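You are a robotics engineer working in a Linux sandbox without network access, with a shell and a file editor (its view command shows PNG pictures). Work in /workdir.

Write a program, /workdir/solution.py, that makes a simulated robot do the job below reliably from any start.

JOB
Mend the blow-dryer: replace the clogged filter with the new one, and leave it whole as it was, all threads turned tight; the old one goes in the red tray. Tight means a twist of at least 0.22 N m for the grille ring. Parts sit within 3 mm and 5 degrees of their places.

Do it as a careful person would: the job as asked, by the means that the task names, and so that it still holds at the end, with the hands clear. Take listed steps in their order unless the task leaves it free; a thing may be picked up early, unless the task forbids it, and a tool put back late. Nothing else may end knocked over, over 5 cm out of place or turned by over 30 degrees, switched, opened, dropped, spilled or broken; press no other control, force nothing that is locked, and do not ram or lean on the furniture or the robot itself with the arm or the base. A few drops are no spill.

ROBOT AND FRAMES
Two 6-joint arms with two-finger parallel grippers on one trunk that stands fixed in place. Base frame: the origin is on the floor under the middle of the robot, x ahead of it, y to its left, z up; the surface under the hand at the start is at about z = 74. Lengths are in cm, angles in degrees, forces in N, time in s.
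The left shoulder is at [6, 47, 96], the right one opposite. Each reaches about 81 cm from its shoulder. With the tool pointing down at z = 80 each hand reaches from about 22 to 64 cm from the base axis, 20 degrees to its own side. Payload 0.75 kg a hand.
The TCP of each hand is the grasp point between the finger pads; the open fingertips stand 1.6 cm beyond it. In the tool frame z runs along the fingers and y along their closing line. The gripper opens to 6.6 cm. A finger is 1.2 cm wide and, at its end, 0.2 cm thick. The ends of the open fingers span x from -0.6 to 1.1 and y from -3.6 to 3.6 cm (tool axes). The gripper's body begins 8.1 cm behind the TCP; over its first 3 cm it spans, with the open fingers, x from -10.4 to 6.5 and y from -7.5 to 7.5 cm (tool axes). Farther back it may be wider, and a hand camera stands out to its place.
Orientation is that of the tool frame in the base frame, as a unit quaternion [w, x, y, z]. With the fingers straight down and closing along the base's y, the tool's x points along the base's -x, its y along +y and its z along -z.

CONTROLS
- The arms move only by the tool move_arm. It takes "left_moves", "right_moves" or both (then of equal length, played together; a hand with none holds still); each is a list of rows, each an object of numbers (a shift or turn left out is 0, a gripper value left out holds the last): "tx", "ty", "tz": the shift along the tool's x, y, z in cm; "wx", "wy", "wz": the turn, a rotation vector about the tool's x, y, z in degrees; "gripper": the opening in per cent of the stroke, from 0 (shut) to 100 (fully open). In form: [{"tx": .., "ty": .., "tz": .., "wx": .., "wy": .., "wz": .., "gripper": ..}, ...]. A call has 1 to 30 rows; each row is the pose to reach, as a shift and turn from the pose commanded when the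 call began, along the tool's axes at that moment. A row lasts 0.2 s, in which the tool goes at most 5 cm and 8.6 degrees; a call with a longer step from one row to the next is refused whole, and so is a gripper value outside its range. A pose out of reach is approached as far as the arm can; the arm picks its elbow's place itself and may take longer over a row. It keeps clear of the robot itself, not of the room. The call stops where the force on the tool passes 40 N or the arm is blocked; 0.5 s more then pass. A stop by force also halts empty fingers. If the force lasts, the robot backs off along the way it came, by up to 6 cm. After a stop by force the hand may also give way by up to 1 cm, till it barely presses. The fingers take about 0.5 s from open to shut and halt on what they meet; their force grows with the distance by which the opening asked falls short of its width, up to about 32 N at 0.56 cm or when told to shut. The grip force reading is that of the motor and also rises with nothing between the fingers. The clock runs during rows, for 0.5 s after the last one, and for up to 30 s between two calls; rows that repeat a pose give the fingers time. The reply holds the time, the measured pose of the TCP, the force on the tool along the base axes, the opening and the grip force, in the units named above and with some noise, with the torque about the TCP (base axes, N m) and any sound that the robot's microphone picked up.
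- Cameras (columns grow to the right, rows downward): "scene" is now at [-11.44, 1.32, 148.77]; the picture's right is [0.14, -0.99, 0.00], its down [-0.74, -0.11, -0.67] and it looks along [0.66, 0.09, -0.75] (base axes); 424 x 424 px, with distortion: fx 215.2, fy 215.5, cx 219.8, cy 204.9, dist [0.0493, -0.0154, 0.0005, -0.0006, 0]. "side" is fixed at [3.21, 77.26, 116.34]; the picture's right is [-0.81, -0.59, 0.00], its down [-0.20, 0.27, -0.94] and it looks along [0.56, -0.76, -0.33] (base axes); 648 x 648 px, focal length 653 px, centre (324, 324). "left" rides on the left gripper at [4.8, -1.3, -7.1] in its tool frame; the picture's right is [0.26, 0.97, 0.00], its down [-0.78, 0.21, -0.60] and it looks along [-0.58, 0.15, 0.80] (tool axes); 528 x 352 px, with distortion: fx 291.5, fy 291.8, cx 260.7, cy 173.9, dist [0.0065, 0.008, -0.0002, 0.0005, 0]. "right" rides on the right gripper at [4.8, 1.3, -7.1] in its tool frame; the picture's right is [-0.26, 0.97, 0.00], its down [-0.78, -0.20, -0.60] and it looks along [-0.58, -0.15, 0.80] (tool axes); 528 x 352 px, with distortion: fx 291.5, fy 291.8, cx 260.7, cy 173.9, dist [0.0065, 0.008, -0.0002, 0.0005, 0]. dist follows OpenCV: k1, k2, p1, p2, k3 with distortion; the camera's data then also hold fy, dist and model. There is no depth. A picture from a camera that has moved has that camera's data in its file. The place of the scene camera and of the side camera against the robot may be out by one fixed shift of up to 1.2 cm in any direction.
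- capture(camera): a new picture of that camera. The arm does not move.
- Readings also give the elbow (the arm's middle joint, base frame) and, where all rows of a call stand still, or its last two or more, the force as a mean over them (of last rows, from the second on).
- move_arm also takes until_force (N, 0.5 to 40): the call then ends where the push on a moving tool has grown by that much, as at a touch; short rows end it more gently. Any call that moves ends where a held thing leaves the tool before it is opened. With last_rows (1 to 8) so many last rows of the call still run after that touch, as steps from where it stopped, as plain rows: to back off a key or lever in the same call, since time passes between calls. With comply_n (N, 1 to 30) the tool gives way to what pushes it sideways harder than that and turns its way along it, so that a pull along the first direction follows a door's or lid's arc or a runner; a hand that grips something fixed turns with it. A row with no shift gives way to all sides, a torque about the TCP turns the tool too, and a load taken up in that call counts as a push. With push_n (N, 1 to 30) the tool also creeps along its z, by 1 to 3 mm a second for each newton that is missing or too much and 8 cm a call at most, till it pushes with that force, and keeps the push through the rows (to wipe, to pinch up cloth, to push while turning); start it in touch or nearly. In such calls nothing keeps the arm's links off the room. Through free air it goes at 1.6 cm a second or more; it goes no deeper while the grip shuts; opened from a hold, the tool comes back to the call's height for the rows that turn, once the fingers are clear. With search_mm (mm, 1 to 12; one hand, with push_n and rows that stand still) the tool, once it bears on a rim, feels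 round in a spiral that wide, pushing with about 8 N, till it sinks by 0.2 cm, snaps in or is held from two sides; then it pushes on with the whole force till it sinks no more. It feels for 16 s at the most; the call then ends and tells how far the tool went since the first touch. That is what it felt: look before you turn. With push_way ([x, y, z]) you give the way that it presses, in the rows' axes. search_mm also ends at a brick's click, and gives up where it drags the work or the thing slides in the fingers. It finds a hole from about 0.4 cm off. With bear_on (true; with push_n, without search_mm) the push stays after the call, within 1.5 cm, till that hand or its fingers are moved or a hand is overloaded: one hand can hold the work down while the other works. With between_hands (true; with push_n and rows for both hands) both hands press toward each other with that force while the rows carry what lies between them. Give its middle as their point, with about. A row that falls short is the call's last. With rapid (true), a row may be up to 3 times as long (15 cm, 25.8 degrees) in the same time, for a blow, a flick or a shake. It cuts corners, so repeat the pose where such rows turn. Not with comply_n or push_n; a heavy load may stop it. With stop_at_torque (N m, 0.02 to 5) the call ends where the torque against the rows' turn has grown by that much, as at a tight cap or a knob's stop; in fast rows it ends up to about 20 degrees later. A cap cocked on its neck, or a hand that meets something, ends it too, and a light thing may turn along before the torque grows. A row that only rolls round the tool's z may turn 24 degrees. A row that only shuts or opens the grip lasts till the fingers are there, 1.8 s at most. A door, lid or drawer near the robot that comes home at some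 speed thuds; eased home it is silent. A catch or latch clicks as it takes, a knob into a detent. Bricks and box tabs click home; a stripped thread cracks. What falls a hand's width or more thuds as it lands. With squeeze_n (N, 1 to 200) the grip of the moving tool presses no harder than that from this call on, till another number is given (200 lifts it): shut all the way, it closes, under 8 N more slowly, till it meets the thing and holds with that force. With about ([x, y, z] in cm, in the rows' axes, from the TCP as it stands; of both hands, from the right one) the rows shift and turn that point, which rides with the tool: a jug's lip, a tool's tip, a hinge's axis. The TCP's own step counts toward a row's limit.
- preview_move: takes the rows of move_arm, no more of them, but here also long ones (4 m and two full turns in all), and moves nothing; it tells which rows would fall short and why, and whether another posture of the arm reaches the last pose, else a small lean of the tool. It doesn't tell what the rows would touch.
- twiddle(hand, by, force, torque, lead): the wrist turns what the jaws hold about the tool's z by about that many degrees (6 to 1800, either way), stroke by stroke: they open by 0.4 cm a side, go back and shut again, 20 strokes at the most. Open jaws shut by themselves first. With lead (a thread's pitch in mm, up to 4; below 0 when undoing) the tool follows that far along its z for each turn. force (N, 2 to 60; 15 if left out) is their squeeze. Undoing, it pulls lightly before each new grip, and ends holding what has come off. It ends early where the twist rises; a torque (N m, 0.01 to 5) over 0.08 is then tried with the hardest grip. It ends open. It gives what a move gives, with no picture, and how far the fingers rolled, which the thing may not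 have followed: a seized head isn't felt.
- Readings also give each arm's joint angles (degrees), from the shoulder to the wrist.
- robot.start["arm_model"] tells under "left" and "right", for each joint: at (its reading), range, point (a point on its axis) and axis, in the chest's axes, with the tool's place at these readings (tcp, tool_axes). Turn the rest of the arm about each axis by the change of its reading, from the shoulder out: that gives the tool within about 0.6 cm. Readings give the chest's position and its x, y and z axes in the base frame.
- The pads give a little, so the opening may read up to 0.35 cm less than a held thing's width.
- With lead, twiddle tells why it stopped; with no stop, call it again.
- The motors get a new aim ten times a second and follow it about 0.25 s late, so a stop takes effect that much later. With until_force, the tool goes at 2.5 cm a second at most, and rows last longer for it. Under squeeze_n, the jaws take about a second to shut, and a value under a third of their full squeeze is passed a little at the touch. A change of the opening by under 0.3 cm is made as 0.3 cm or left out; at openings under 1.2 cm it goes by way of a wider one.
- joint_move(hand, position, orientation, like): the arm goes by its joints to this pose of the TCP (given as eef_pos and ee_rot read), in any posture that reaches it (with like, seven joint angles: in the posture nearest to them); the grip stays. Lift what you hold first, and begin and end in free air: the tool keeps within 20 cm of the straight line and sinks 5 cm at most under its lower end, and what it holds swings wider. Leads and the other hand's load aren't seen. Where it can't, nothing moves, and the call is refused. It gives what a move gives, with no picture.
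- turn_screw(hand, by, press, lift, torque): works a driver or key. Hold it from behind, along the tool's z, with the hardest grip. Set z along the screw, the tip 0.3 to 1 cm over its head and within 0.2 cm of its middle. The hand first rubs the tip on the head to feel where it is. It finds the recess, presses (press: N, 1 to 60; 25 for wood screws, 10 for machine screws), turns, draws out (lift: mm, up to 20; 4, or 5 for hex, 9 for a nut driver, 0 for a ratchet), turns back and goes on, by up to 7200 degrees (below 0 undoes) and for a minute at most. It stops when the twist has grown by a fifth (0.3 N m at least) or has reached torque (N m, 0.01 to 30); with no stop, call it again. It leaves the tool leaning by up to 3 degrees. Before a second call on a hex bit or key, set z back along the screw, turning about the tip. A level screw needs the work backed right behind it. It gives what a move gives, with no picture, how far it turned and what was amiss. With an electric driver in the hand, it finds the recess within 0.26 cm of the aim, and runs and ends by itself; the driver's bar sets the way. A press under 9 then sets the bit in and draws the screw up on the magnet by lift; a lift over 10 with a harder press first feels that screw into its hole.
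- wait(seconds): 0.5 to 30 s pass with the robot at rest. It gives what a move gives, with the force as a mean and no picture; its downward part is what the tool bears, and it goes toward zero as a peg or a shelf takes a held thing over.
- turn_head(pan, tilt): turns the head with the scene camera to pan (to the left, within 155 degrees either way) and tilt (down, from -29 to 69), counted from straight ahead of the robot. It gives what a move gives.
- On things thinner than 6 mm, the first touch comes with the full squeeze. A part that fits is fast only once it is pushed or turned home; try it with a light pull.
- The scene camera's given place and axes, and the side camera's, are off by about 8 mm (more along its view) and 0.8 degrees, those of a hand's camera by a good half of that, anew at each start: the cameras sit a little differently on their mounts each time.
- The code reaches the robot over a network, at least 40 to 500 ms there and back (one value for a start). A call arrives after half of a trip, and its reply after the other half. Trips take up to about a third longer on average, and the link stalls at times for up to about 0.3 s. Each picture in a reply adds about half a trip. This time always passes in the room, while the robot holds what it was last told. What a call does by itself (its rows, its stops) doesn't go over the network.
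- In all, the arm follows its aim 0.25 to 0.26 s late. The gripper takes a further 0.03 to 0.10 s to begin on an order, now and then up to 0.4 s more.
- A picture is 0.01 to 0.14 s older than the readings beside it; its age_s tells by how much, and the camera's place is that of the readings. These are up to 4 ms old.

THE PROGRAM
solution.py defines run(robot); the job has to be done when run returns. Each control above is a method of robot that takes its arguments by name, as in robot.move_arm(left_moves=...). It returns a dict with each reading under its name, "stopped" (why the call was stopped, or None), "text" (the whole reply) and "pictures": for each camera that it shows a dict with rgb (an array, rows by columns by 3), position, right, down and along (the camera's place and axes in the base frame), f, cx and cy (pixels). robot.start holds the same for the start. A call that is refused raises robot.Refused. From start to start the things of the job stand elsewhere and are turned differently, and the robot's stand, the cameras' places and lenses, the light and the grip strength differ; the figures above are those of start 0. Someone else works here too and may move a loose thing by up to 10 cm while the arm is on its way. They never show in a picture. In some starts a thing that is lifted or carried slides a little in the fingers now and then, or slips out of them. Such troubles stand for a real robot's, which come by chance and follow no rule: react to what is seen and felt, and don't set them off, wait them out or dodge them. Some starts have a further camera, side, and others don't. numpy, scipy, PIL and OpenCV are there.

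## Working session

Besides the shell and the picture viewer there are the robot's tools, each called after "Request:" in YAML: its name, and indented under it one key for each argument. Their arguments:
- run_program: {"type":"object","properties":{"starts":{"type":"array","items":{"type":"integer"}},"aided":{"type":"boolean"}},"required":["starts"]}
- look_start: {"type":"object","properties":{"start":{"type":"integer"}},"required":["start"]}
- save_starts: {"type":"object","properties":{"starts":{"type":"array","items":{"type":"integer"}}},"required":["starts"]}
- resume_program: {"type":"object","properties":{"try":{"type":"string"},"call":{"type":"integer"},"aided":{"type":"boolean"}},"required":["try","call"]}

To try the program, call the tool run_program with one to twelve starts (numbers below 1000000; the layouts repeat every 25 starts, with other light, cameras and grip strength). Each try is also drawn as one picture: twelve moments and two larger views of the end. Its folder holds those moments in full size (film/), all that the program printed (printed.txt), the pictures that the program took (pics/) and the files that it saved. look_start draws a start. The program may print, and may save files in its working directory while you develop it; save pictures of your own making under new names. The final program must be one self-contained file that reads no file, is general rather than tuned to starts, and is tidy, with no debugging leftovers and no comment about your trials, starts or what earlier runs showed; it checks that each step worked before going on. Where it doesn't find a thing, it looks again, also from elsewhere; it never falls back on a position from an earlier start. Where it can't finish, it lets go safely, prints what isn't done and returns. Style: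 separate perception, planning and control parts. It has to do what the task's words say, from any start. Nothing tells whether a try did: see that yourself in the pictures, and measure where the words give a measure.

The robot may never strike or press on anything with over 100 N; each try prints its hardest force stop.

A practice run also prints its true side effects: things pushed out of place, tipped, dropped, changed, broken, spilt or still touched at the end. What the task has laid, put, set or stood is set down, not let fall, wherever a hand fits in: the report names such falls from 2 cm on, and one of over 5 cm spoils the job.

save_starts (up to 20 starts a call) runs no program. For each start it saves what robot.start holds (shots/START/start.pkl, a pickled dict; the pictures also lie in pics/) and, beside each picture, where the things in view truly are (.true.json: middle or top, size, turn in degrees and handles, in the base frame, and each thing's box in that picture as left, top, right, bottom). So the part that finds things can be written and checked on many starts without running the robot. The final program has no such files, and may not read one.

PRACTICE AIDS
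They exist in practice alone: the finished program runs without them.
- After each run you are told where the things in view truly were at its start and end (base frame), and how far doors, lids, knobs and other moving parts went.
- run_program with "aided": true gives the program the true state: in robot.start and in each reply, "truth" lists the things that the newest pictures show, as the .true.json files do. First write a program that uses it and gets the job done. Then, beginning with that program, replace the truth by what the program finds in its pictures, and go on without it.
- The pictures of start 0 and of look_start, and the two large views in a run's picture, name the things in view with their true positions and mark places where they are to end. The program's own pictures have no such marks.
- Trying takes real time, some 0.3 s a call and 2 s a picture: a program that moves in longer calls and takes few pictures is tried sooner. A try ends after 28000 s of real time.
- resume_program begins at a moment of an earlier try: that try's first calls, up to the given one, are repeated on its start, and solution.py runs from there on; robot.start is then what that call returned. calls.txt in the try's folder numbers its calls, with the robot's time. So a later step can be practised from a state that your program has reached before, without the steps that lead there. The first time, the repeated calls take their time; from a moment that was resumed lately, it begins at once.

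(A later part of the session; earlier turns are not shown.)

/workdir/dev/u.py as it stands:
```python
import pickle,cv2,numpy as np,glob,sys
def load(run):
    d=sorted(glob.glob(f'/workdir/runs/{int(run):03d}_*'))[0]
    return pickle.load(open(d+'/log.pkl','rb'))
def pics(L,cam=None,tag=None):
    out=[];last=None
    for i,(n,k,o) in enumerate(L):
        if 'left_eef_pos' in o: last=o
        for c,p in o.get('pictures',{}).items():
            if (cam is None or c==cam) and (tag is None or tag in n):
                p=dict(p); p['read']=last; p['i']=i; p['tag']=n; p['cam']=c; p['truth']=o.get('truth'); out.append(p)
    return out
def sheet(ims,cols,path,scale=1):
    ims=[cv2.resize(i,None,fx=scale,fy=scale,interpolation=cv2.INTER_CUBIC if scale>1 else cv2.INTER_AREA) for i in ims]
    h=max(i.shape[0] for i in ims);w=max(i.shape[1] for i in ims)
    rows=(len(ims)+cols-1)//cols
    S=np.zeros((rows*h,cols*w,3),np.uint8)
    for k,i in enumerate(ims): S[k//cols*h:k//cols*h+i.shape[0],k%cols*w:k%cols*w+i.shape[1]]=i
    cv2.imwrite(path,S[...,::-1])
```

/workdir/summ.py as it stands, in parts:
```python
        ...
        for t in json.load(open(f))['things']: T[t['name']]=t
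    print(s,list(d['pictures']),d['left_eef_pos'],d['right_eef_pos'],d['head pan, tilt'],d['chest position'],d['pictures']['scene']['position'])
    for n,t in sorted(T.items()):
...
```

View /workdir/tmp/a.png

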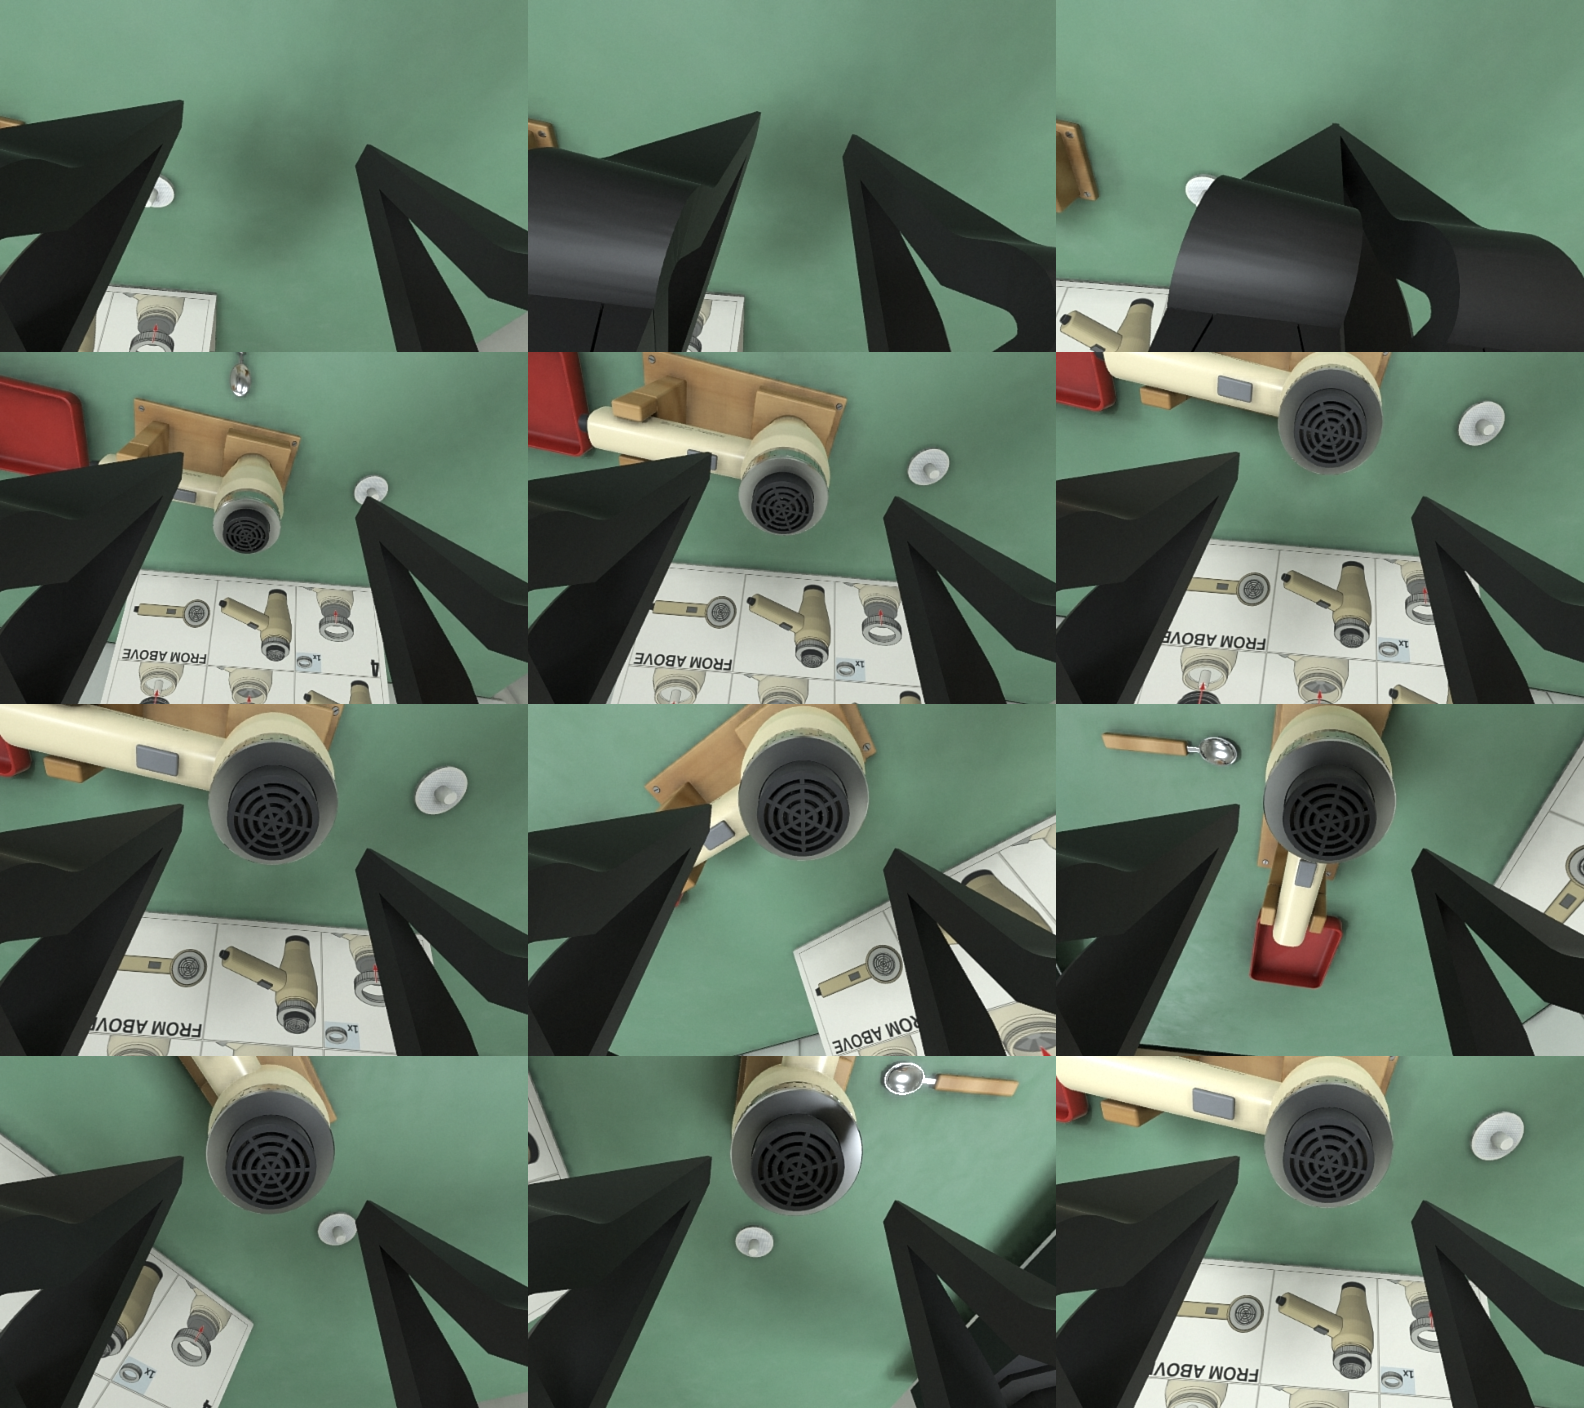

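```bash
cd /workdir; cat >> dev/u.py <<'E'
def zoom(img,x0,y0,x1,y1,s=5,grid=10,gamma=1):
    c=img[y0:y1,x0:x1]
    if gamma!=1: c=(255*(c/255.)**gamma).astype(np.uint8)
    z=cv2.resize(c,None,fx=s,fy=s,interpolation=cv2.INTER_CUBIC).copy()
    if grid:
        for x in range((x0//grid+1)*grid,x1,grid):
            X=int((x-x0+.5)*s); cv2.line(z,(X,0),(X,6),(255,255,0)); 
            if x%(2*grid)==0: cv2.putText(z,str(x),(X-12,18),0,.4,(255,255,0))
            for y in range((y0//grid+1)*grid,y1,grid): z[int((y-y0+.5)*s),X]=(255,0,255)
        for y in range((y0//grid+1)*grid,y1,grid):
            Y=int((y-y0+.5)*s); cv2.line(z,(0,Y),(6,Y),(255,255,0))
            if y%(2*grid)==0: cv2.putText(z,str(y),(8,Y+4),0,.4,(255,255,0))
    return z
E
python3 -c "
import sys; sys.path.insert(0,'dev')
from u import *
L=load(3)
P=pics(L,'left','view')
S=pics(L,'side')
sheet([zoom(P[0]['rgb'],120,30,320,220,4),zoom(P[1]['rgb'],130,0,330,190,4),zoom(P[3]['rgb'],190,0,350,170,4.5,gamma=.6),zoom(S[4]['rgb'],240,240,440,480,3.2)],2,'tmp/a.png')
"
```

```text
(no output)
```

View /workdir/tmp/a.png

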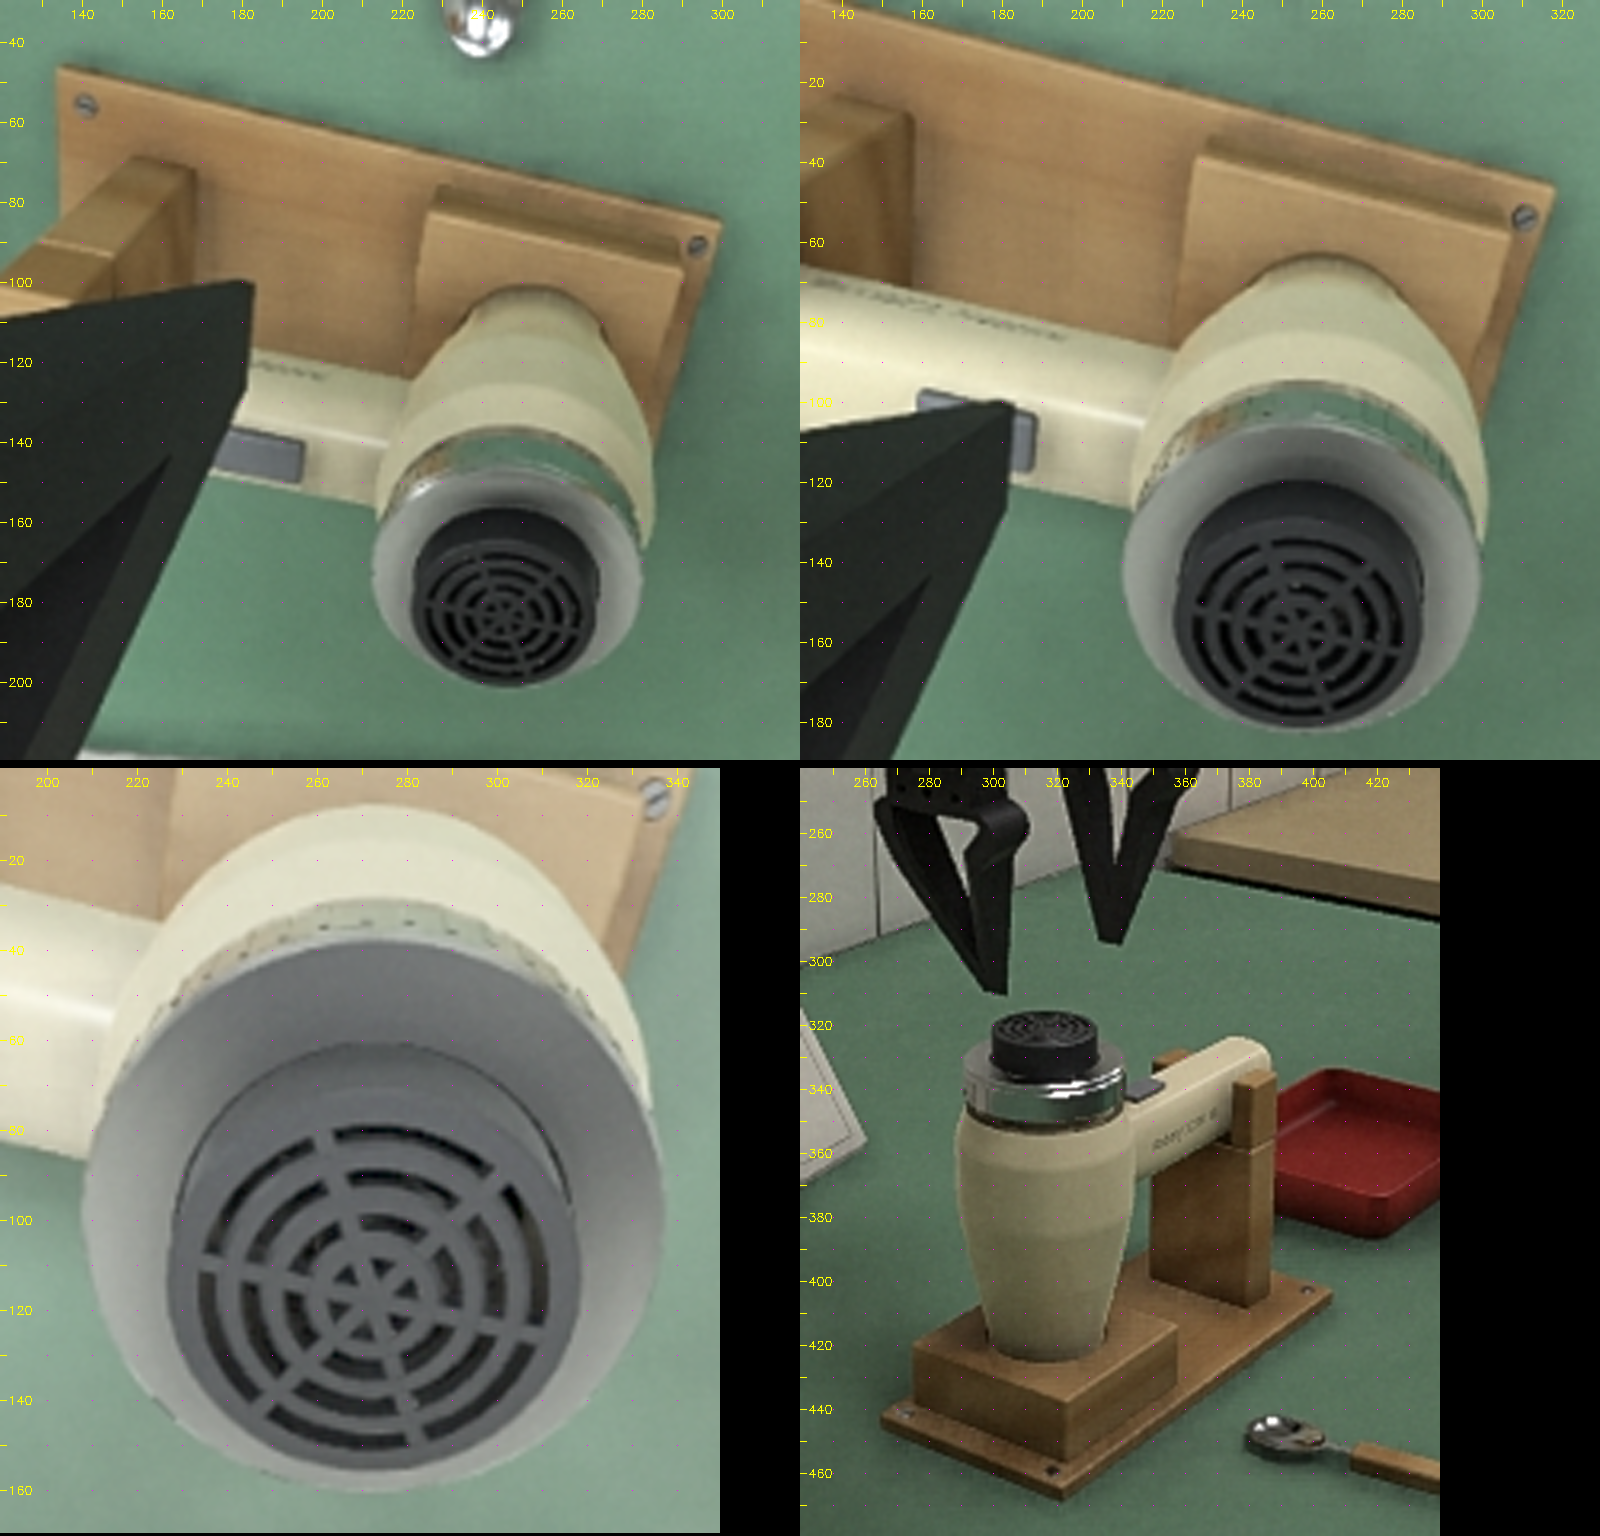

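```bash
cd /workdir; cat > dev/geo.py <<'E'
import numpy as np, cv2
from scipy.spatial.transform import Rotation as Rot
from scipy.ndimage import gaussian_filter1d
def Rq(q): return Rot.from_quat([q[1],q[2],q[3],q[0]]).as_matrix()
def Rv(v): return cv2.Rodrigues(np.radians(np.asarray(v,float)))[0]
def rv(R): return Rot.from_matrix(R).as_rotvec(degrees=True)
def T(p=(0,0,0),R=None):
    M=np.eye(4); M[:3,3]=p
    if R is not None: M[:3,:3]=R
    return M
def T6(x): return T(x[:3],Rv(x[3:6]))
def ap(M,P): return np.asarray(P)@M[:3,:3].T+M[:3,3]
inv=np.linalg.inv
def ortho(R):
    u,_,v=np.linalg.svd(R); return u@v
class View:
    def __init__(s,p):
        s.p=p; s.rgb=p['rgb']; s.f=np.array([p['f'],p.get('fy',p['f'])]); s.c=np.array([p['cx'],p['cy']]); s.dist=np.array(p.get('dist',np.zeros(5)),float)
        s.pose=T(p['position'],ortho(np.c_[p['right'],p['down'],p['along']]))
        s.img=s.rgb.astype(np.float32); s.h,s.w=s.rgb.shape[:2]
    def px(s,Pc):
        xy=Pc[...,:2]/np.maximum(Pc[...,2:],.3); x,y=xy[...,0],xy[...,1]; r2=np.minimum(x*x+y*y,2.5); k1,k2,p1,p2,k3=s.dist
        g=1+r2*(k1+r2*(k2+r2*k3))
        return np.stack([x*g+2*p1*x*y+p2*(r2+2*x*x),y*g+p1*(r2+2*y*y)+2*p2*x*y],-1)*s.f+s.c
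    def ray(s,uv):
        K=np.array([[s.f[0],0,s.c[0]],[0,s.f[1],s.c[1]],[0,0,1]])
        xy=cv2.undistortPoints(np.asarray(uv,float).reshape(-1,1,2),K,s.dist).reshape(-1,2)
        return np.c_[xy,np.ones(len(xy))]
    def hit(s,uv,z,pose=None,ax=2):
        pose=s.pose if pose is None else pose
        d=s.ray(uv)@pose[:3,:3].T
        return pose[:3,3]+d*((z-pose[ax,3])/d[:,ax])[:,None]
def profiles(img,uv,n,reach,step=.5):
    t=np.arange(-reach-2,reach+2.01,step); tang=n[:,::-1]*[1,-1]
    acc=0
    for o in (-1,0,1):
        g=(uv[:,None]+n[:,None]*t[None,:,None]+o*tang[:,None]).astype(np.float32)
        acc=acc+cv2.remap(img,g[...,0],g[...,1],cv2.INTER_LINEAR,borderMode=cv2.BORDER_REPLICATE)
    return t,acc/3
def edges(img,uv,n,reach):
    t,p=profiles(img,uv,n,reach)
    g=np.linalg.norm(gaussian_filter1d(p,1.4,axis=1,order=1),axis=2)*2
    pk=(g[:,1:-1]>=g[:,:-2])&(g[:,1:-1]>g[:,2:])&(abs(t[1:-1])<=reach)
    sc=np.where(pk,g[:,1:-1]*np.exp(-.5*(t[1:-1]/reach)**2),0)
    k=sc.argmax(1)+1; i=np.arange(len(k)); a,b,c=g[i,k-1],g[i,k],g[i,k+1]
    d=t[k]+.25*(a-c)/np.minimum(a-2*b+c,-1e-6)
    return np.clip(d,-reach,reach),np.where(sc.max(1)>0,b,0)
E
cat > dev/f1.py <<'E'
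import sys; sys.path.insert(0,'dev')
from u import *; from geo import *
np.set_printoptions(precision=3,suppress=True,linewidth=150)
for h in ('left','right'):
  for s in range(0,25,4):
    d=pickle.load(open(f'shots/{s}/start.pkl','rb'))
    v=View(d['pictures'][h]); M=inv(T(d[h+'_eef_pos'],Rq(d[h+'_ee_rot'])))@v.pose
    print(h,s,M[:3,3],rv(M[:3,:3]),v.f,v.c,v.dist,v.rgb.shape)
L=load(3); P=pics(L,'left','grip')
v=View(P[0]);d=P[0]['read'];h='left';M=inv(T(d[h+'_eef_pos'],Rq(d[h+'_ee_rot'])))@v.pose
print([p['read']['left_gripper_width'] for p in P])
print(v.hit([[183,100],[181,127],[80,351],[162,143]],-3.3,M,1))
print(v.hit([[367,144],[356,165],[397,351]],3.3,M,1))
sheet([zoom(p['rgb'],0,0,528,352,1.5,20,.5) for p in P[:4]],2,'tmp/a.png')
E
python3 dev/f1.py
```

```text
left 0 [ 4.764 -1.305 -7.055] [-31.133 -24.085  72.393] [291.5 291.8] [260.7 173.9] [ 0.006  0.008 -0.     0.001  0.   ] (352, 528, 3)
left 4 [ 4.813 -1.267 -7.079] [-31.092 -23.923  72.447] [291.5 291.8] [260.7 173.9] [ 0.006  0.008 -0.     0.001  0.   ] (352, 528, 3)
left 8 [ 4.834 -1.267 -7.049] [-31.083 -23.969  72.391] [291.5 291.8] [260.7 173.9] [ 0.006  0.008 -0.     0.001  0.   ] (352, 528, 3)
left 12 [ 4.814 -1.263 -7.062] [-31.291 -24.05   72.318] [291.5 291.8] [260.7 173.9] [ 0.006  0.008 -0.     0.001  0.   ] (352, 528, 3)
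left 16 [ 4.817 -1.255 -7.066] [-31.17  -24.079  72.432] [291.5 291.8] [260.7 173.9] [ 0.006  0.008 -0.     0.001  0.   ] (352, 528, 3)
left 20 [ 4.85  -1.253 -7.091] [-31.106 -24.038  72.405] [291.5 291.8] [260.7 173.9] [ 0.006  0.008 -0.     0.001  0.   ] (352, 528, 3)
left 24 [ 4.84  -1.263 -7.041] [-31.136 -23.983  72.321] [291.5 291.8] [260.7 173.9] [ 0.006  0.008 -0.     0.001  0.   ] (352, 528, 3)
right 0 [ 4.88   1.241 -7.069] [-25.677 -33.455 100.78 ] [291.5 291.8] [260.7 173.9] [ 0.006  0.008 -0.     0.001  0.   ] (352, 528, 3)
right 4 [ 4.8    1.339 -7.065] [-25.551 -33.319 100.809] [291.5 291.8] [260.7 173.9] [ 0.006  0.008 -0.     0.001  0.   ] (352, 528, 3)
right 8 [ 4.694  1.299 -7.046] [-25.512 -33.317 100.842] [291.5 291.8] [260.7 173.9] [ 0.006  0.008 -0.     0.001  0.   ] (352, 528, 3)
right 12 [ 4.782  1.259 -7.054] [-25.803 -33.514 100.675] [291.5 291.8] [260.7 173.9] [ 0.006  0.008 -0.     0.001  0.   ] (352, 528, 3)
right 16 [ 4.824  1.159 -7.024] [-25.744 -33.446 100.801] [291.5 291.8] [260.7 173.9] [ 0.006  0.008 -0.     0.001  0.   ] (352, 528, 3)
right 20 [ 4.732  1.303 -7.072] [-25.605 -33.388 100.777] [291.5 291.8] [260.7 173.9] [ 0.006  0.008 -0.     0.001  0.   ] (352, 528, 3)
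right 24 [ 4.754  1.234 -7.077] [-25.541 -33.327 100.776] [291.5 291.8] [260.7 173.9] [ 0.006  0.008 -0.     0.001  0.   ] (352, 528, 3)
[6.59, 4.99, 3.3, 1.7, 0.0]
[[-0.984 -3.3    5.102]
 [-2.486 -3.3    5.361]
 [-2.837 -3.3   -4.273]
 [-1.193 -3.3    1.781]]
[[ 0.917  3.3    1.136]
 [ 0.089  3.3    1.091]
 [-1.08   3.3   -4.269]]
```

View /workdir/tmp/a.png

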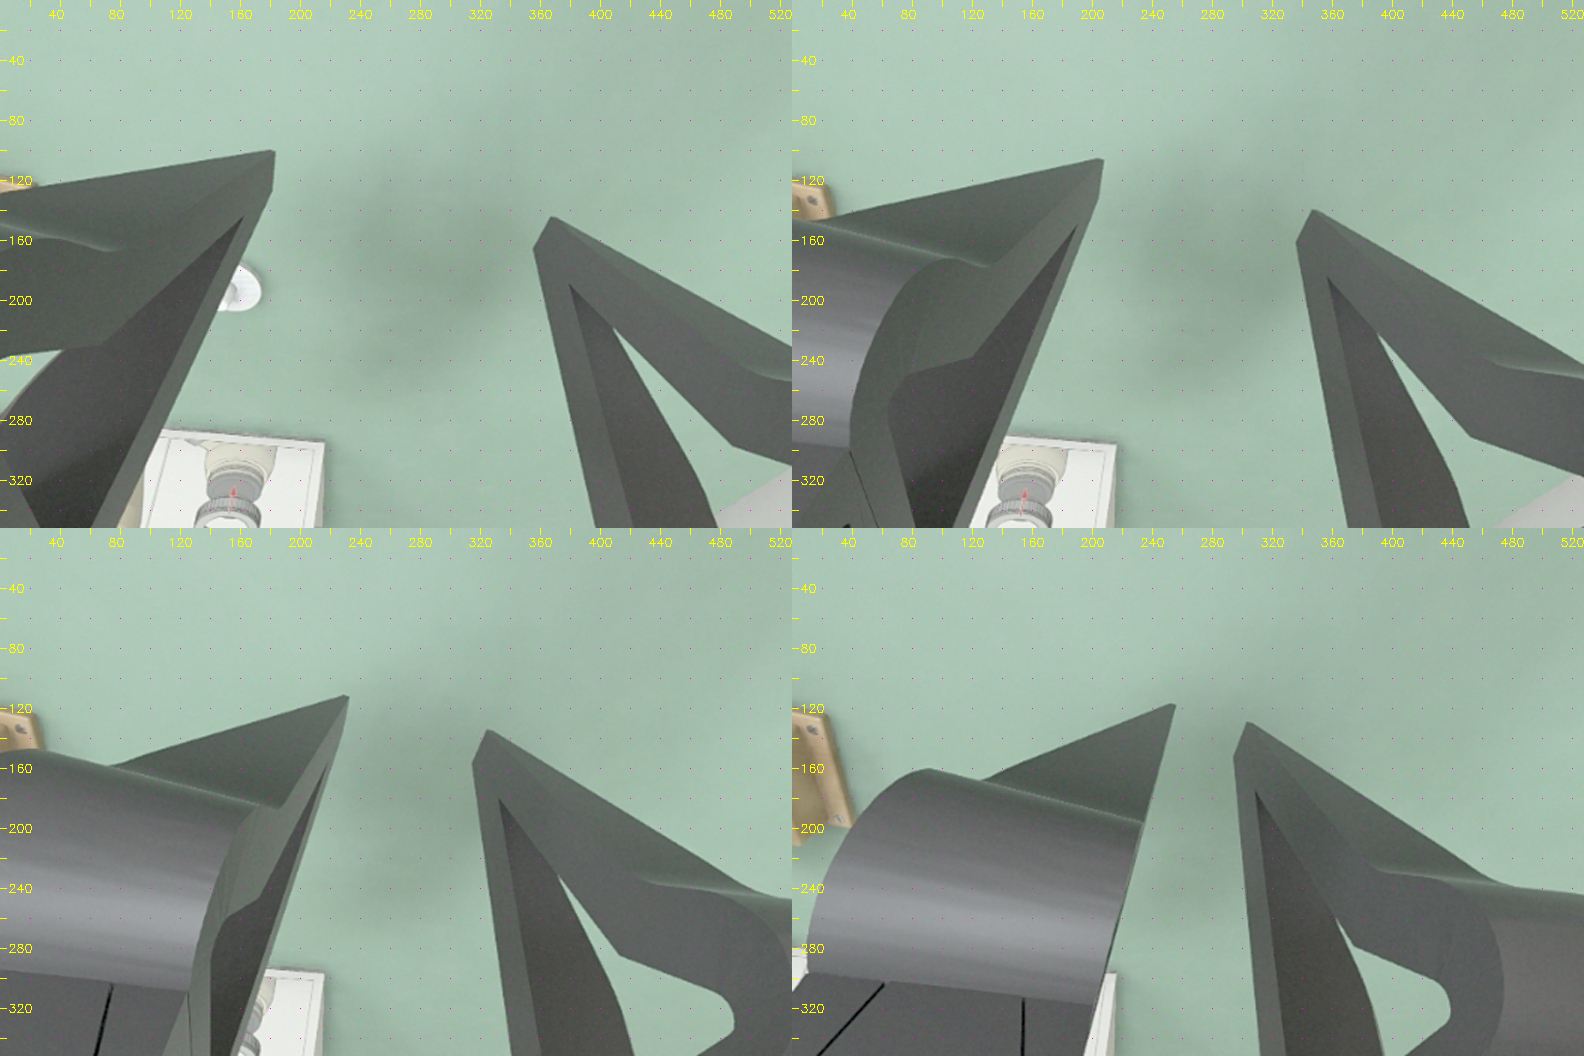

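```bash
cd /workdir; cat > dev/f2.py <<'E'
import sys; sys.path.insert(0,'dev')
from u import *; from geo import *
from scipy.optimize import least_squares
from scipy.sparse import lil_matrix
np.set_printoptions(precision=3,suppress=True,linewidth=150)
NOM={}
G=[]
for h in ('left','right'):
  Ms=[]
  for s in range(25):
    d=pickle.load(open(f'shots/{s}/start.pkl','rb'))
    am=d['arm_model'][h]
    v=View(d['pictures'][h]); M=inv(T(d[h+'_eef_pos'],Rq(d[h+'_ee_rot'])))@v.pose; Ms.append(M)
    G.append((h,s,[(v,d[h+'_gripper_width'])]))
  M=np.mean(Ms,0); M[:3,:3]=ortho(M[:3,:3]); NOM[h]=M; print(M,rv(M[:3,:3]))
L=load(3); G[0][2].extend([(View(p),p['read']['left_gripper_width']) for p in pics(L,'left','grip')[:3]])
def lines(m,w):
    xa,xb,xc,yd,xe,ye,zb,yc,za,y0=m; out=[]
    for s in (-1,1):
        A=[xa,0,za];B=[xb,0,zb];C=[xc,yc,-3.5];D=[xa,yd,za];E=[xe,ye,-1.5]
        for a,b,n in ((E,D,14),(A,B,6),(B,C,18)):
            t=np.linspace(.15 if n==6 else .04,.85 if n==6 else .96,n)[:,None]; a=np.array(a);b=np.array(b)
            P=(a+(b-a)*t+[0,w/2+y0,0])*[1,s,1]; out.append(np.c_[P,np.tile((b-a)*[1,s,1]*s,(n,1))])
    o=np.vstack(out); return o[:,:3],o[:,3:]
def mount(h,x): return T(NOM[h][:3,3]+x[:3],Rv(x[3:])@NOM[h][:3,:3])
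def prj(v,M,P,D):
    Mi=inv(M); uv=v.px(ap(Mi,P)); t=v.px(ap(Mi,P+1e-3*D))-uv; t/=np.linalg.norm(t,axis=1)[:,None]
    return uv,t[:,::-1]*[1,-1]
m=np.array([.5,-.5,-1.3,.15,1.9,1.8,1.6,0,1.6,0]); X=np.zeros((len(G),6))
def measure(reach,idx):
    O=[]
    for g in idx:
        h,s,V=G[g]
        for v,w in V:
            uv,n=prj(v,mount(h,X[g]),*lines(m,w)); d,st=edges(np.log(v.img+15)*60,uv,n,reach) if reach>3 else edges(v.img,uv,n,reach)
            ok=(st>8)&(uv[:,0]>4)&(uv[:,0]<523)&(uv[:,1]<347)
            O.append((g,v,w,uv+n*d[:,None],n,ok))
    return O
def solve(O,idx,free=True,fs=1):
    global m
    def res(x):
        mm=x[:10]; XX=dict(zip(idx,x[10:].reshape(-1,6))); r=[]; cache={}
        for g,v,w,q,n,ok in O:
            if w not in cache: cache[w]=lines(mm,w)[0]
            r.append((((v.px(ap(inv(mount(G[g][0],XX[g])),cache[w]))-q)*n).sum(1))[ok])
        r.append((x[10:].reshape(-1,6)/[.3,.3,.3,.4,.4,.4]*.2).ravel()); r.append((mm-m)*(.3 if free else 1000))
        return np.concatenate(r)
    x=np.r_[m,X[idx].ravel()]; S=lil_matrix((len(res(x)),len(x)),dtype=int); k=0
    for g,v,w,q,n,ok in O:
        j=idx.index(g); S[k:k+ok.sum(),:10]=1; S[k:k+ok.sum(),10+6*j:16+6*j]=1; k+=ok.sum()
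    nobs=k
    for j in range(len(x)-10): S[k+j,10+j]=1
    for j in range(10): S[k+len(x)-10+j,j]=1
    from scipy.optimize._numdiff import approx_derivative
    for it in range(6):
        r=res(x); J=approx_derivative(res,x,sparsity=S,method='2-point',abs_step=1e-5).toarray(); w=np.ones(len(r)); w[:nobs]=1/(1+(r[:nobs]/fs)**2)
        x=x-np.linalg.solve(J.T@(J*w[:,None]),J.T@(w*r))
    m=x[:10]; X[idx]=x[10:].reshape(-1,6); return np.median(abs(res(x)[:nobs]))
X[0,1]=-.4
for reach in (25,15,8,4,2): print(solve(measure(reach,[0]),[0],fs=reach/4),m,X[0])
gr=np.stack(np.meshgrid(*[np.arange(-.9,.91,.1)]*3),-1).reshape(-1,3)
for g,(h,s,V) in enumerate(G):
    v,w=V[0]; P,D=lines(m,w); uv,n=prj(v,NOM[h],P,D); I=cv2.GaussianBlur(np.log(v.img.mean(2)+15),(0,0),2)
    U=v.px((P[None]-NOM[h][:3,3]-gr[:,None])@NOM[h][:3,:3]).astype(np.float32)
    f=lambda U: cv2.remap(I,U[...,0].astype(np.float32),U[...,1].astype(np.float32),1,borderMode=cv2.BORDER_REPLICATE)
    sc=abs(np.clip(f(U+3*n)-f(U-3*n),-.7,.7).mean(1)); X[g]=np.r_[gr[sc.argmax()],0,0,0]
idx=list(range(len(G)))
for reach in (8,4,2,2,2): print(solve(measure(reach,idx),idx,fs=reach/6),m)
print(X[[0,1,2,3,4,5,25,26,27,28]]); print(X[:25].mean(0),X[25:].mean(0),X.std(0)); print(np.linalg.norm(X[:,:3],axis=1),np.linalg.norm(X[:,3:],axis=1))
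pickle.dump((m,X,NOM),open('dev/fing.pkl','wb'))
E
time python3 dev/f2.py
```

```text
[[ 0.256 -0.776 -0.577  4.81 ]
 [ 0.967  0.206  0.153 -1.273]
 [ 0.    -0.596  0.803 -7.07 ]
 [ 0.     0.     0.     1.   ]] [-31.132 -23.981  72.427]
[[-0.256 -0.776 -0.577  4.814]
 [ 0.967 -0.205 -0.153  1.286]
 [ 0.    -0.597  0.803 -7.043]
 [ 0.     0.     0.     1.   ]] [-25.647 -33.379 100.798]
0.32623584006788886 [ 0.723 -0.304 -2.001 -0.742  0.955 -5.959  0.375  0.54   0.588  0.009] [ 0.249 -0.543 -1.567 -0.311  0.026  0.622]
0.103062732605349 [ 0.46  -0.384 -2.665 -4.704  1.343 -7.256  2.396  0.667  2.311  0.002] [ 0.125 -0.495  0.273 -0.084 -0.001  0.701]
0.08628689198839457 [ 0.602 -0.449 -2.932 -4.972  1.465 -7.303  3.125  0.701  3.097 -0.012] [ 0.014 -0.549  1.088 -0.29   0.042  0.389]
0.06360111347341468 [ 0.503 -0.456 -2.686 -5.231  1.303 -6.943  2.553  0.619  2.544 -0.013] [ 0.005 -0.528  0.514 -0.23   0.079  0.488]
0.05169733182911013 [ 0.492 -0.474 -2.581 -5.216  1.226 -6.85   2.224  0.588  2.214 -0.015] [ 0.    -0.527  0.181 -0.217  0.031  0.499]
0.11050373153138882 [ 1.232 -0.089 -2.034 -4.478  1.559 -6.668  1.56   0.569  1.552 -0.012]
0.07111343425434496 [ 1.483 -0.082 -1.961 -3.889  1.721 -6.258  1.574  0.536  1.562 -0.018]
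0.05719480959618503 [ 1.612 -0.094 -1.946 -3.586  1.758 -6.15   1.597  0.52   1.578 -0.016]
0.05537876819262482 [ 1.585 -0.093 -1.944 -3.702  1.815 -6.003  1.612  0.518  1.583 -0.014]
0.05440649641067605 [ 1.545 -0.095 -1.942 -3.848  1.851 -5.894  1.622  0.515  1.599 -0.013]
[[ 0.406 -0.52  -0.417 -0.172 -0.121  0.494]
 [-0.325  0.073  0.555 -0.783  0.042  0.253]
 [ 0.472 -0.595 -0.222 -0.163  0.059  0.104]
 [-0.025  0.059 -0.372  0.253  0.152  0.034]
 [-0.47  -0.042  0.672 -0.509  0.025 -0.218]
 [ 0.417 -0.215  0.018 -0.187 -0.088 -0.533]
 [ 0.202  0.314 -0.346 -0.319 -0.24  -0.387]
 [-0.223  0.052  0.172  0.042 -0.261 -0.154]
 [ 0.389  0.257 -0.206 -0.108  0.335 -0.452]
 [-0.35   0.044 -0.101 -0.187  0.212 -0.12 ]]
[ 0.007 -0.004  0.028 -0.156 -0.076  0.02 ] [-0.007 -0.011 -0.024 -0.065  0.077 -0.121] [0.373 0.298 0.438 0.267 0.24  0.302]
[0.781 0.647 0.791 0.377 0.821 0.469 0.54  0.889 0.775 0.663 0.609 0.142 0.839 0.658 0.496 0.313 0.896 0.759 0.867 0.401 0.546 0.8   0.212 0.911
 0.888 0.509 0.286 0.509 0.367 0.24  0.614 0.703 1.155 0.838 0.491 0.477 0.831 0.402 0.123 0.84  0.641 0.606 0.311 0.533 1.038 0.371 0.38  0.794
 0.563 0.459] [0.536 0.824 0.202 0.297 0.554 0.572 0.222 0.546 0.588 0.452 0.295 0.659 0.345 0.191 0.338 0.617 0.412 0.235 0.127 0.43  0.352 0.615 0.419 0.642
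 0.909 0.556 0.306 0.573 0.307 0.338 0.573 0.313 0.288 0.518 0.207 0.247 0.645 0.583 0.5   0.328 0.421 0.73  0.571 0.37  0.588 0.357 0.525 0.364
 0.599 0.501]
real	0m5.315s
user	0m7.165s
sys	0m0.654s
```

```bash
cd /workdir; python3 - <<'E'
s=open('dev/f2.py').read()
s=s.replace("""X[0,1]=-.4
for reach in (25,15,8,4,2)""","""obs=[(6.59,-1,'A',(183,100)),(6.59,-1,'B',(181,127)),(6.59,1,'A',(367,144)),(6.59,1,'B',(356,165)),(3.3,-1,'A',(232,112)),(3.3,1,'A',(325,135)),(3.3,1,'B',(315,157))]
ol=[(6.59,-1,'C',(181,127),(61,351)),(6.59,1,'C',(356,165),(397,351)),(3.3,1,'C',(315,157),(343,351)),(6.59,-1,'E',(180,100),(0,128)),(6.59,1,'E',(371,145),(527,231)),(3.3,-1,'E',(229,111),(72,158))]
def r0(x):
    xa,xb,xc,yd,xe,ye,zb,yc,za,y0=x[:10]; PP=dict(A=[xa,0,za],B=[xb,0,zb],C=[xc,yc,-3.5],E=[xe,ye,-1.5]); v=G[0][2][0][0]
    f=lambda w,s,n: v.px(ap(inv(mount('left',x[10:])),(np.array(PP[n])+[0,w/2+y0,0])*[1,s,1]))
    r=[f(w,s,n)-q for w,s,n,q in obs]
    for w,s,n,a,b in ol:
        t=np.subtract(b,a)/np.linalg.norm(np.subtract(b,a)); r.append([(f(w,s,n)-a)@(t[::-1]*[1,-1])])
    return np.concatenate(r+[(x[:10]-m)*[1,1,.1,100,.1,.1,100,100,100,100],x[10:]*[1,1,1,3,3,3]])
o=least_squares(r0,np.r_[m,X[0]]); m=o.x[:10]; X[0]=o.x[10:]; print(o.x,o.fun)
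for reach in (4,2)""")
s+="""
ims=[]
for g in (0,1,4,7,25,32):
    v,w=G[g][2][0]; uv,n=prj(v,mount(G[g][0],X[g]),*lines(m,w)); I=v.rgb.copy()
    for p in uv: cv2.circle(I,tuple(np.round(p).astype(int)),1,(255,0,0))
    ims.append(I)
sheet(ims,3,'tmp/a.png')
"""
open('dev/f2.py','w').write(s)
E
python3 dev/f2.py
```

```text
[[ 0.256 -0.776 -0.577  4.81 ]
 [ 0.967  0.206  0.153 -1.273]
 [ 0.    -0.596  0.803 -7.07 ]
 [ 0.     0.     0.     1.   ]] [-31.132 -23.981  72.427]
[[-0.256 -0.776 -0.577  4.814]
 [ 0.967 -0.205 -0.153  1.286]
 [ 0.    -0.597  0.803 -7.043]
 [ 0.     0.     0.     1.   ]] [-25.647 -33.379 100.798]
[ 0.488 -0.483 -1.089  0.15   1.325  0.879  1.599  0.015  1.599  0.015 -0.001 -0.202 -0.523  1.62  -0.053  0.355] [-0.695 -0.876 -1.294 -2.249 -0.555  1.099 -1.356  1.463 -1.051 -0.686 -1.587 -0.604 -1.364 -0.293  4.578  5.8   -3.995 -2.56  -1.41   1.476 -0.012
  0.017  0.021  0.    -0.058 -0.092 -0.148  1.549 -0.134  1.542 -0.001 -0.202 -0.523  4.861 -0.16   1.065]
0.06533758959136032 [ 0.643 -0.343 -1.899  0.175  1.217  1.282  1.225  0.417  1.22  -0.02 ] [ 0.126 -0.497 -0.793 -0.009 -0.056  0.397]
0.058211584017378123 [ 0.596 -0.385 -2.293  0.205  1.266  1.628  1.821  0.527  1.818 -0.015] [ 0.088 -0.534 -0.219 -0.201  0.002  0.394]
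0.07521194835982148 [ 0.875 -0.097 -1.917  0.217  1.528  1.515  1.632  0.5    1.628 -0.006]
0.06884833272385521 [ 0.881 -0.091 -1.902  0.22   1.525  1.506  1.598  0.499  1.594 -0.008]
0.060850575347996594 [ 0.881 -0.095 -1.917  0.231  1.522  1.528  1.603  0.503  1.598 -0.011]
0.05672313810771645 [ 0.881 -0.096 -1.917  0.23   1.522  1.528  1.605  0.503  1.6   -0.011]
0.05668392703892662 [ 0.881 -0.096 -1.916  0.23   1.522  1.528  1.604  0.503  1.599 -0.011]
[[ 0.399 -0.522 -0.45  -0.132 -0.052  0.438]
 [-0.322  0.047  0.535 -0.852 -0.061  0.094]
 [ 0.472 -0.584 -0.25  -0.087  0.114  0.114]
 [-0.025  0.044 -0.391  0.22   0.171 -0.061]
 [-0.469 -0.068  0.654 -0.586 -0.039 -0.375]
 [ 0.419 -0.204  0.001 -0.146 -0.016 -0.498]
 [ 0.202  0.324 -0.363 -0.317 -0.225 -0.302]
 [-0.227  0.078  0.147  0.098 -0.291  0.012]
 [ 0.39   0.262 -0.227 -0.116  0.333 -0.397]
 [-0.348  0.061 -0.114 -0.152  0.195 -0.003]]
[ 0.008 -0.024  0.023 -0.195 -0.079 -0.119] [-0.008  0.005 -0.023 -0.046  0.079 -0.018] [0.371 0.293 0.468 0.292 0.251 0.289]
[0.796 0.626 0.791 0.394 0.808 0.466 0.537 0.893 0.816 0.681 0.595 0.112 0.835 0.659 0.488 0.306 0.92  0.776 0.875 0.398 0.524 0.806 0.21  0.893
 1.113 0.527 0.282 0.522 0.371 0.214 0.583 0.721 1.167 0.844 0.562 0.497 0.852 0.377 0.121 0.818 0.649 0.578 0.286 0.88  1.051 0.351 0.388 0.815
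 0.545 0.441] [0.461 0.859 0.183 0.285 0.697 0.519 0.188 0.551 0.619 0.443 0.295 0.734 0.399 0.124 0.417 0.794 0.559 0.301 0.371 0.384 0.448 0.651 0.404 0.683
 0.757 0.492 0.307 0.531 0.248 0.363 0.653 0.328 0.393 0.191 0.574 0.326 0.629 0.786 0.391 0.312 0.541 0.618 0.549 0.369 0.546 0.315 0.465 0.301
 0.564 0.549]
```

View /workdir/tmp/a.png

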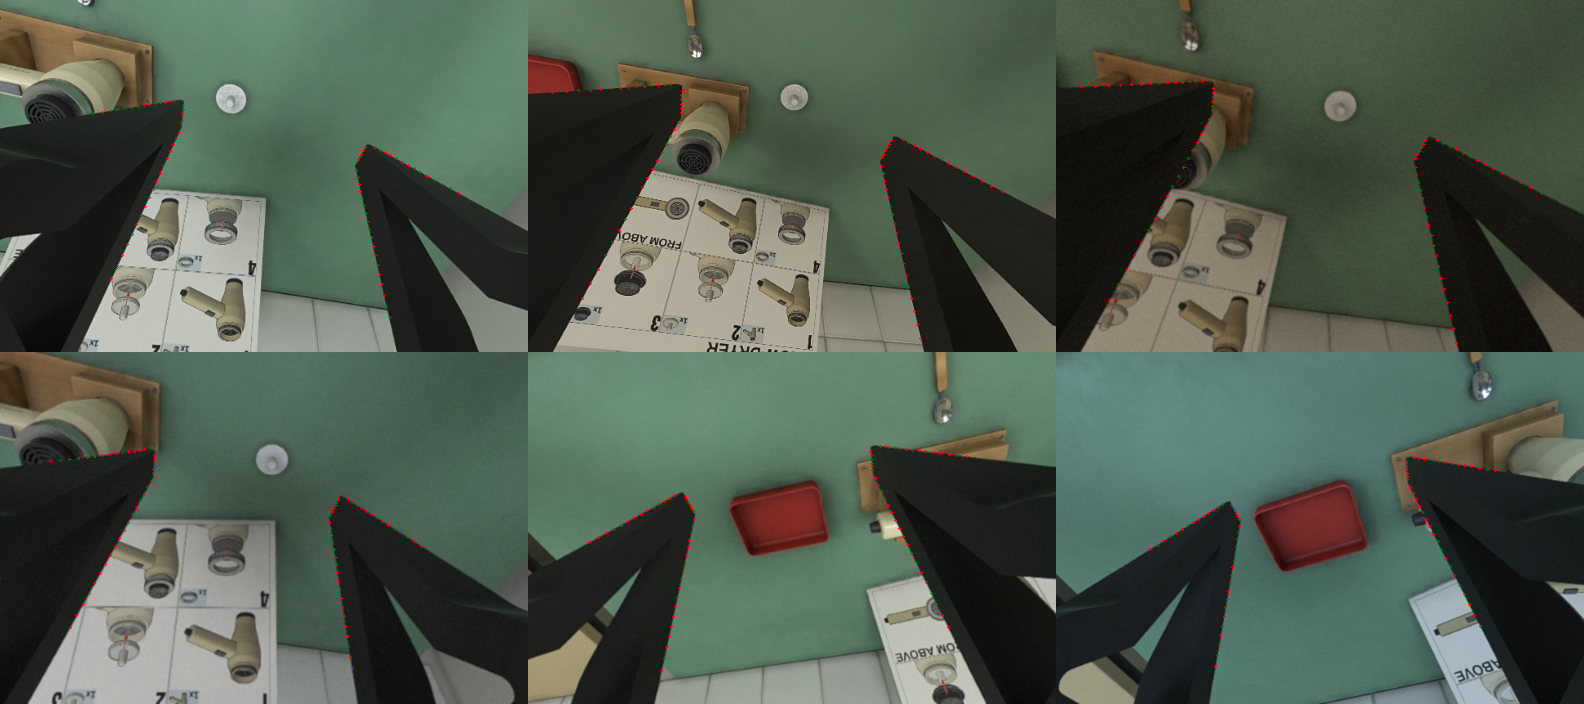

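```bash
cd /workdir; cat > dev/s1.py <<'E'
import sys; sys.path.insert(0,'dev')
from u import *; from geo import *
from scipy.optimize import least_squares
np.set_printoptions(precision=2,suppress=True,linewidth=150)
L=load(3); P=pics(L,'left','view'); S=pics(L,'side'); O=np.array([48.1,20,74])
V=[View(S[4]),View(P[0]),View(P[1])]
names='pa py0 py1 pz ba by bz qa qy0 qy1 qz cz ci'.split()
m0=[4.5,-16,4.5,.8,3.5,3.5,3.3,2.5,-13,-11,9,12,1.5]
obs=[(0,'pa,py1,pz',(265,442)),(0,'-pa,py1,pz',(321,463)),(0,'-pa,py0,pz',(406,402)),(0,'-pa,py1,0',(321,468)),(0,'ba,by,bz',(275,420)),(0,'-ba,by,bz',(324,437)),(0,'-ba,-by,bz',(357,413)),(0,'-ba,by,pz',(324,456)),
(0,'qa,qy1,pz',(349,399)),(0,'-qa,qy1,pz',(379,408)),(0,'-qa,qy0,pz',(386,403)),(0,'-qa,qy1,qz',(380,359)),(0,'-qa,qy1,cz',(381,338)),(0,'-ci,qy1,cz',(375,337)),(0,'0,0,16.3',(315.5,320.5)),(0,'.5,16.4,2.4',(221,483)),
(1,'-pa,py0,pz',(133.5,46)),(1,'-pa,py1,pz',(300,85)),(1,'-ba,-by,bz',(226,82)),(1,'-ba,by,bz',(290.5,97)),(1,'0,0,16.3',(245.5,183)),(1,'-qa,qy1,pz',(168,71)),(1,'-qa,qy0,pz',(154,68.5)),(1,'-qa,qy1,qz',(147,93)),(1,'-qa,qy0,qz',(130,90)),
(2,'-pa,py1,pz',(318.5,46)),(2,'-ba,-by,bz',(228,38)),(2,'-ba,by,bz',(307,58)),(2,'0,0,16.3',(254,157)),(2,'-qa,qy1,pz',(157,28))]
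def res(x):
    e=dict(zip(names,x)); X=x[len(names):].reshape(-1,6)
    return np.concatenate([V[k].px(ap(inv(V[k].pose@T6(X[k])),O+eval(p,e)))-q for k,p,q in obs]+[X.ravel()*.2])
o=least_squares(res,np.r_[m0,np.zeros(18)]); print(dict(zip(names,o.x.round(2).tolist()))); print(o.x[len(names):].reshape(-1,6),o.fun)
pose=V[0].pose@T6(o.x[13:19])
for (ul,ur,v) in ((298,335,417),(291.5,340.5,383),(288,344,360),(288.5,344,348),(291,341.5,333),(298.5,332.5,321)):
    d=V[0].ray([[ul,v],[ur,v]])@pose[:3,:3].T; n=(O-pose[:3,3])*[1,1,0]; t=((O-pose[:3,3])@n)/(d@n); Q=pose[:3,3]+d*t[:,None]-O; print(np.linalg.norm(Q[0]-Q[1])/2,Q[:,2])
E
python3 dev/s1.py
```

```text
{'pa': 4.4, 'py0': -14.78, 'py1': 4.98, 'pz': 0.79, 'ba': 3.71, 'by': 3.71, 'bz': 3.48, 'qa': 2.48, 'qy0': -12.5, 'qy1': -10.85, 'qz': 8.16, 'cz': 11.11, 'ci': 1.63}
[[-0.55  0.33 -0.54 -0.3  -0.57  0.55]
 [-0.16  0.11 -0.55  1.21 -2.09  1.21]
 [-0.06 -0.01 -0.62  0.86 -2.19  1.16]] [ 0.15 -0.79  0.46  0.2  -0.26 -0.67  0.56  1.03  0.18 -0.36 -1.05 -0.09  0.84 -0.   -0.76  0.71  0.46 -0.05  0.2   0.22 -0.5   0.77  0.1  -0.21
 -0.53  0.15  0.04 -0.16 -0.38 -0.35  0.45 -0.42 -0.    0.4   0.31  0.33  0.24  0.01 -0.49 -0.54 -0.02  0.22 -0.07  0.26 -0.2  -0.46  0.22  0.26
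 -0.02 -0.49  0.03  0.28  0.24  0.28 -0.11 -0.47 -0.03  0.03 -0.13 -0.13 -0.11  0.07 -0.11 -0.06 -0.11  0.11 -0.03  0.02 -0.11  0.24 -0.42  0.24
 -0.01 -0.   -0.12  0.17 -0.44  0.23]
2.3271550293442695 [3.43 3.33]
3.022141814643303 [8.14 8.01]
3.4092280172288505 [11.22 11.08]
3.356205291308728 [12.79 12.66]
3.028483821675073 [14.72 14.6 ]
2.0254295145178505 [16.23 16.15]
```

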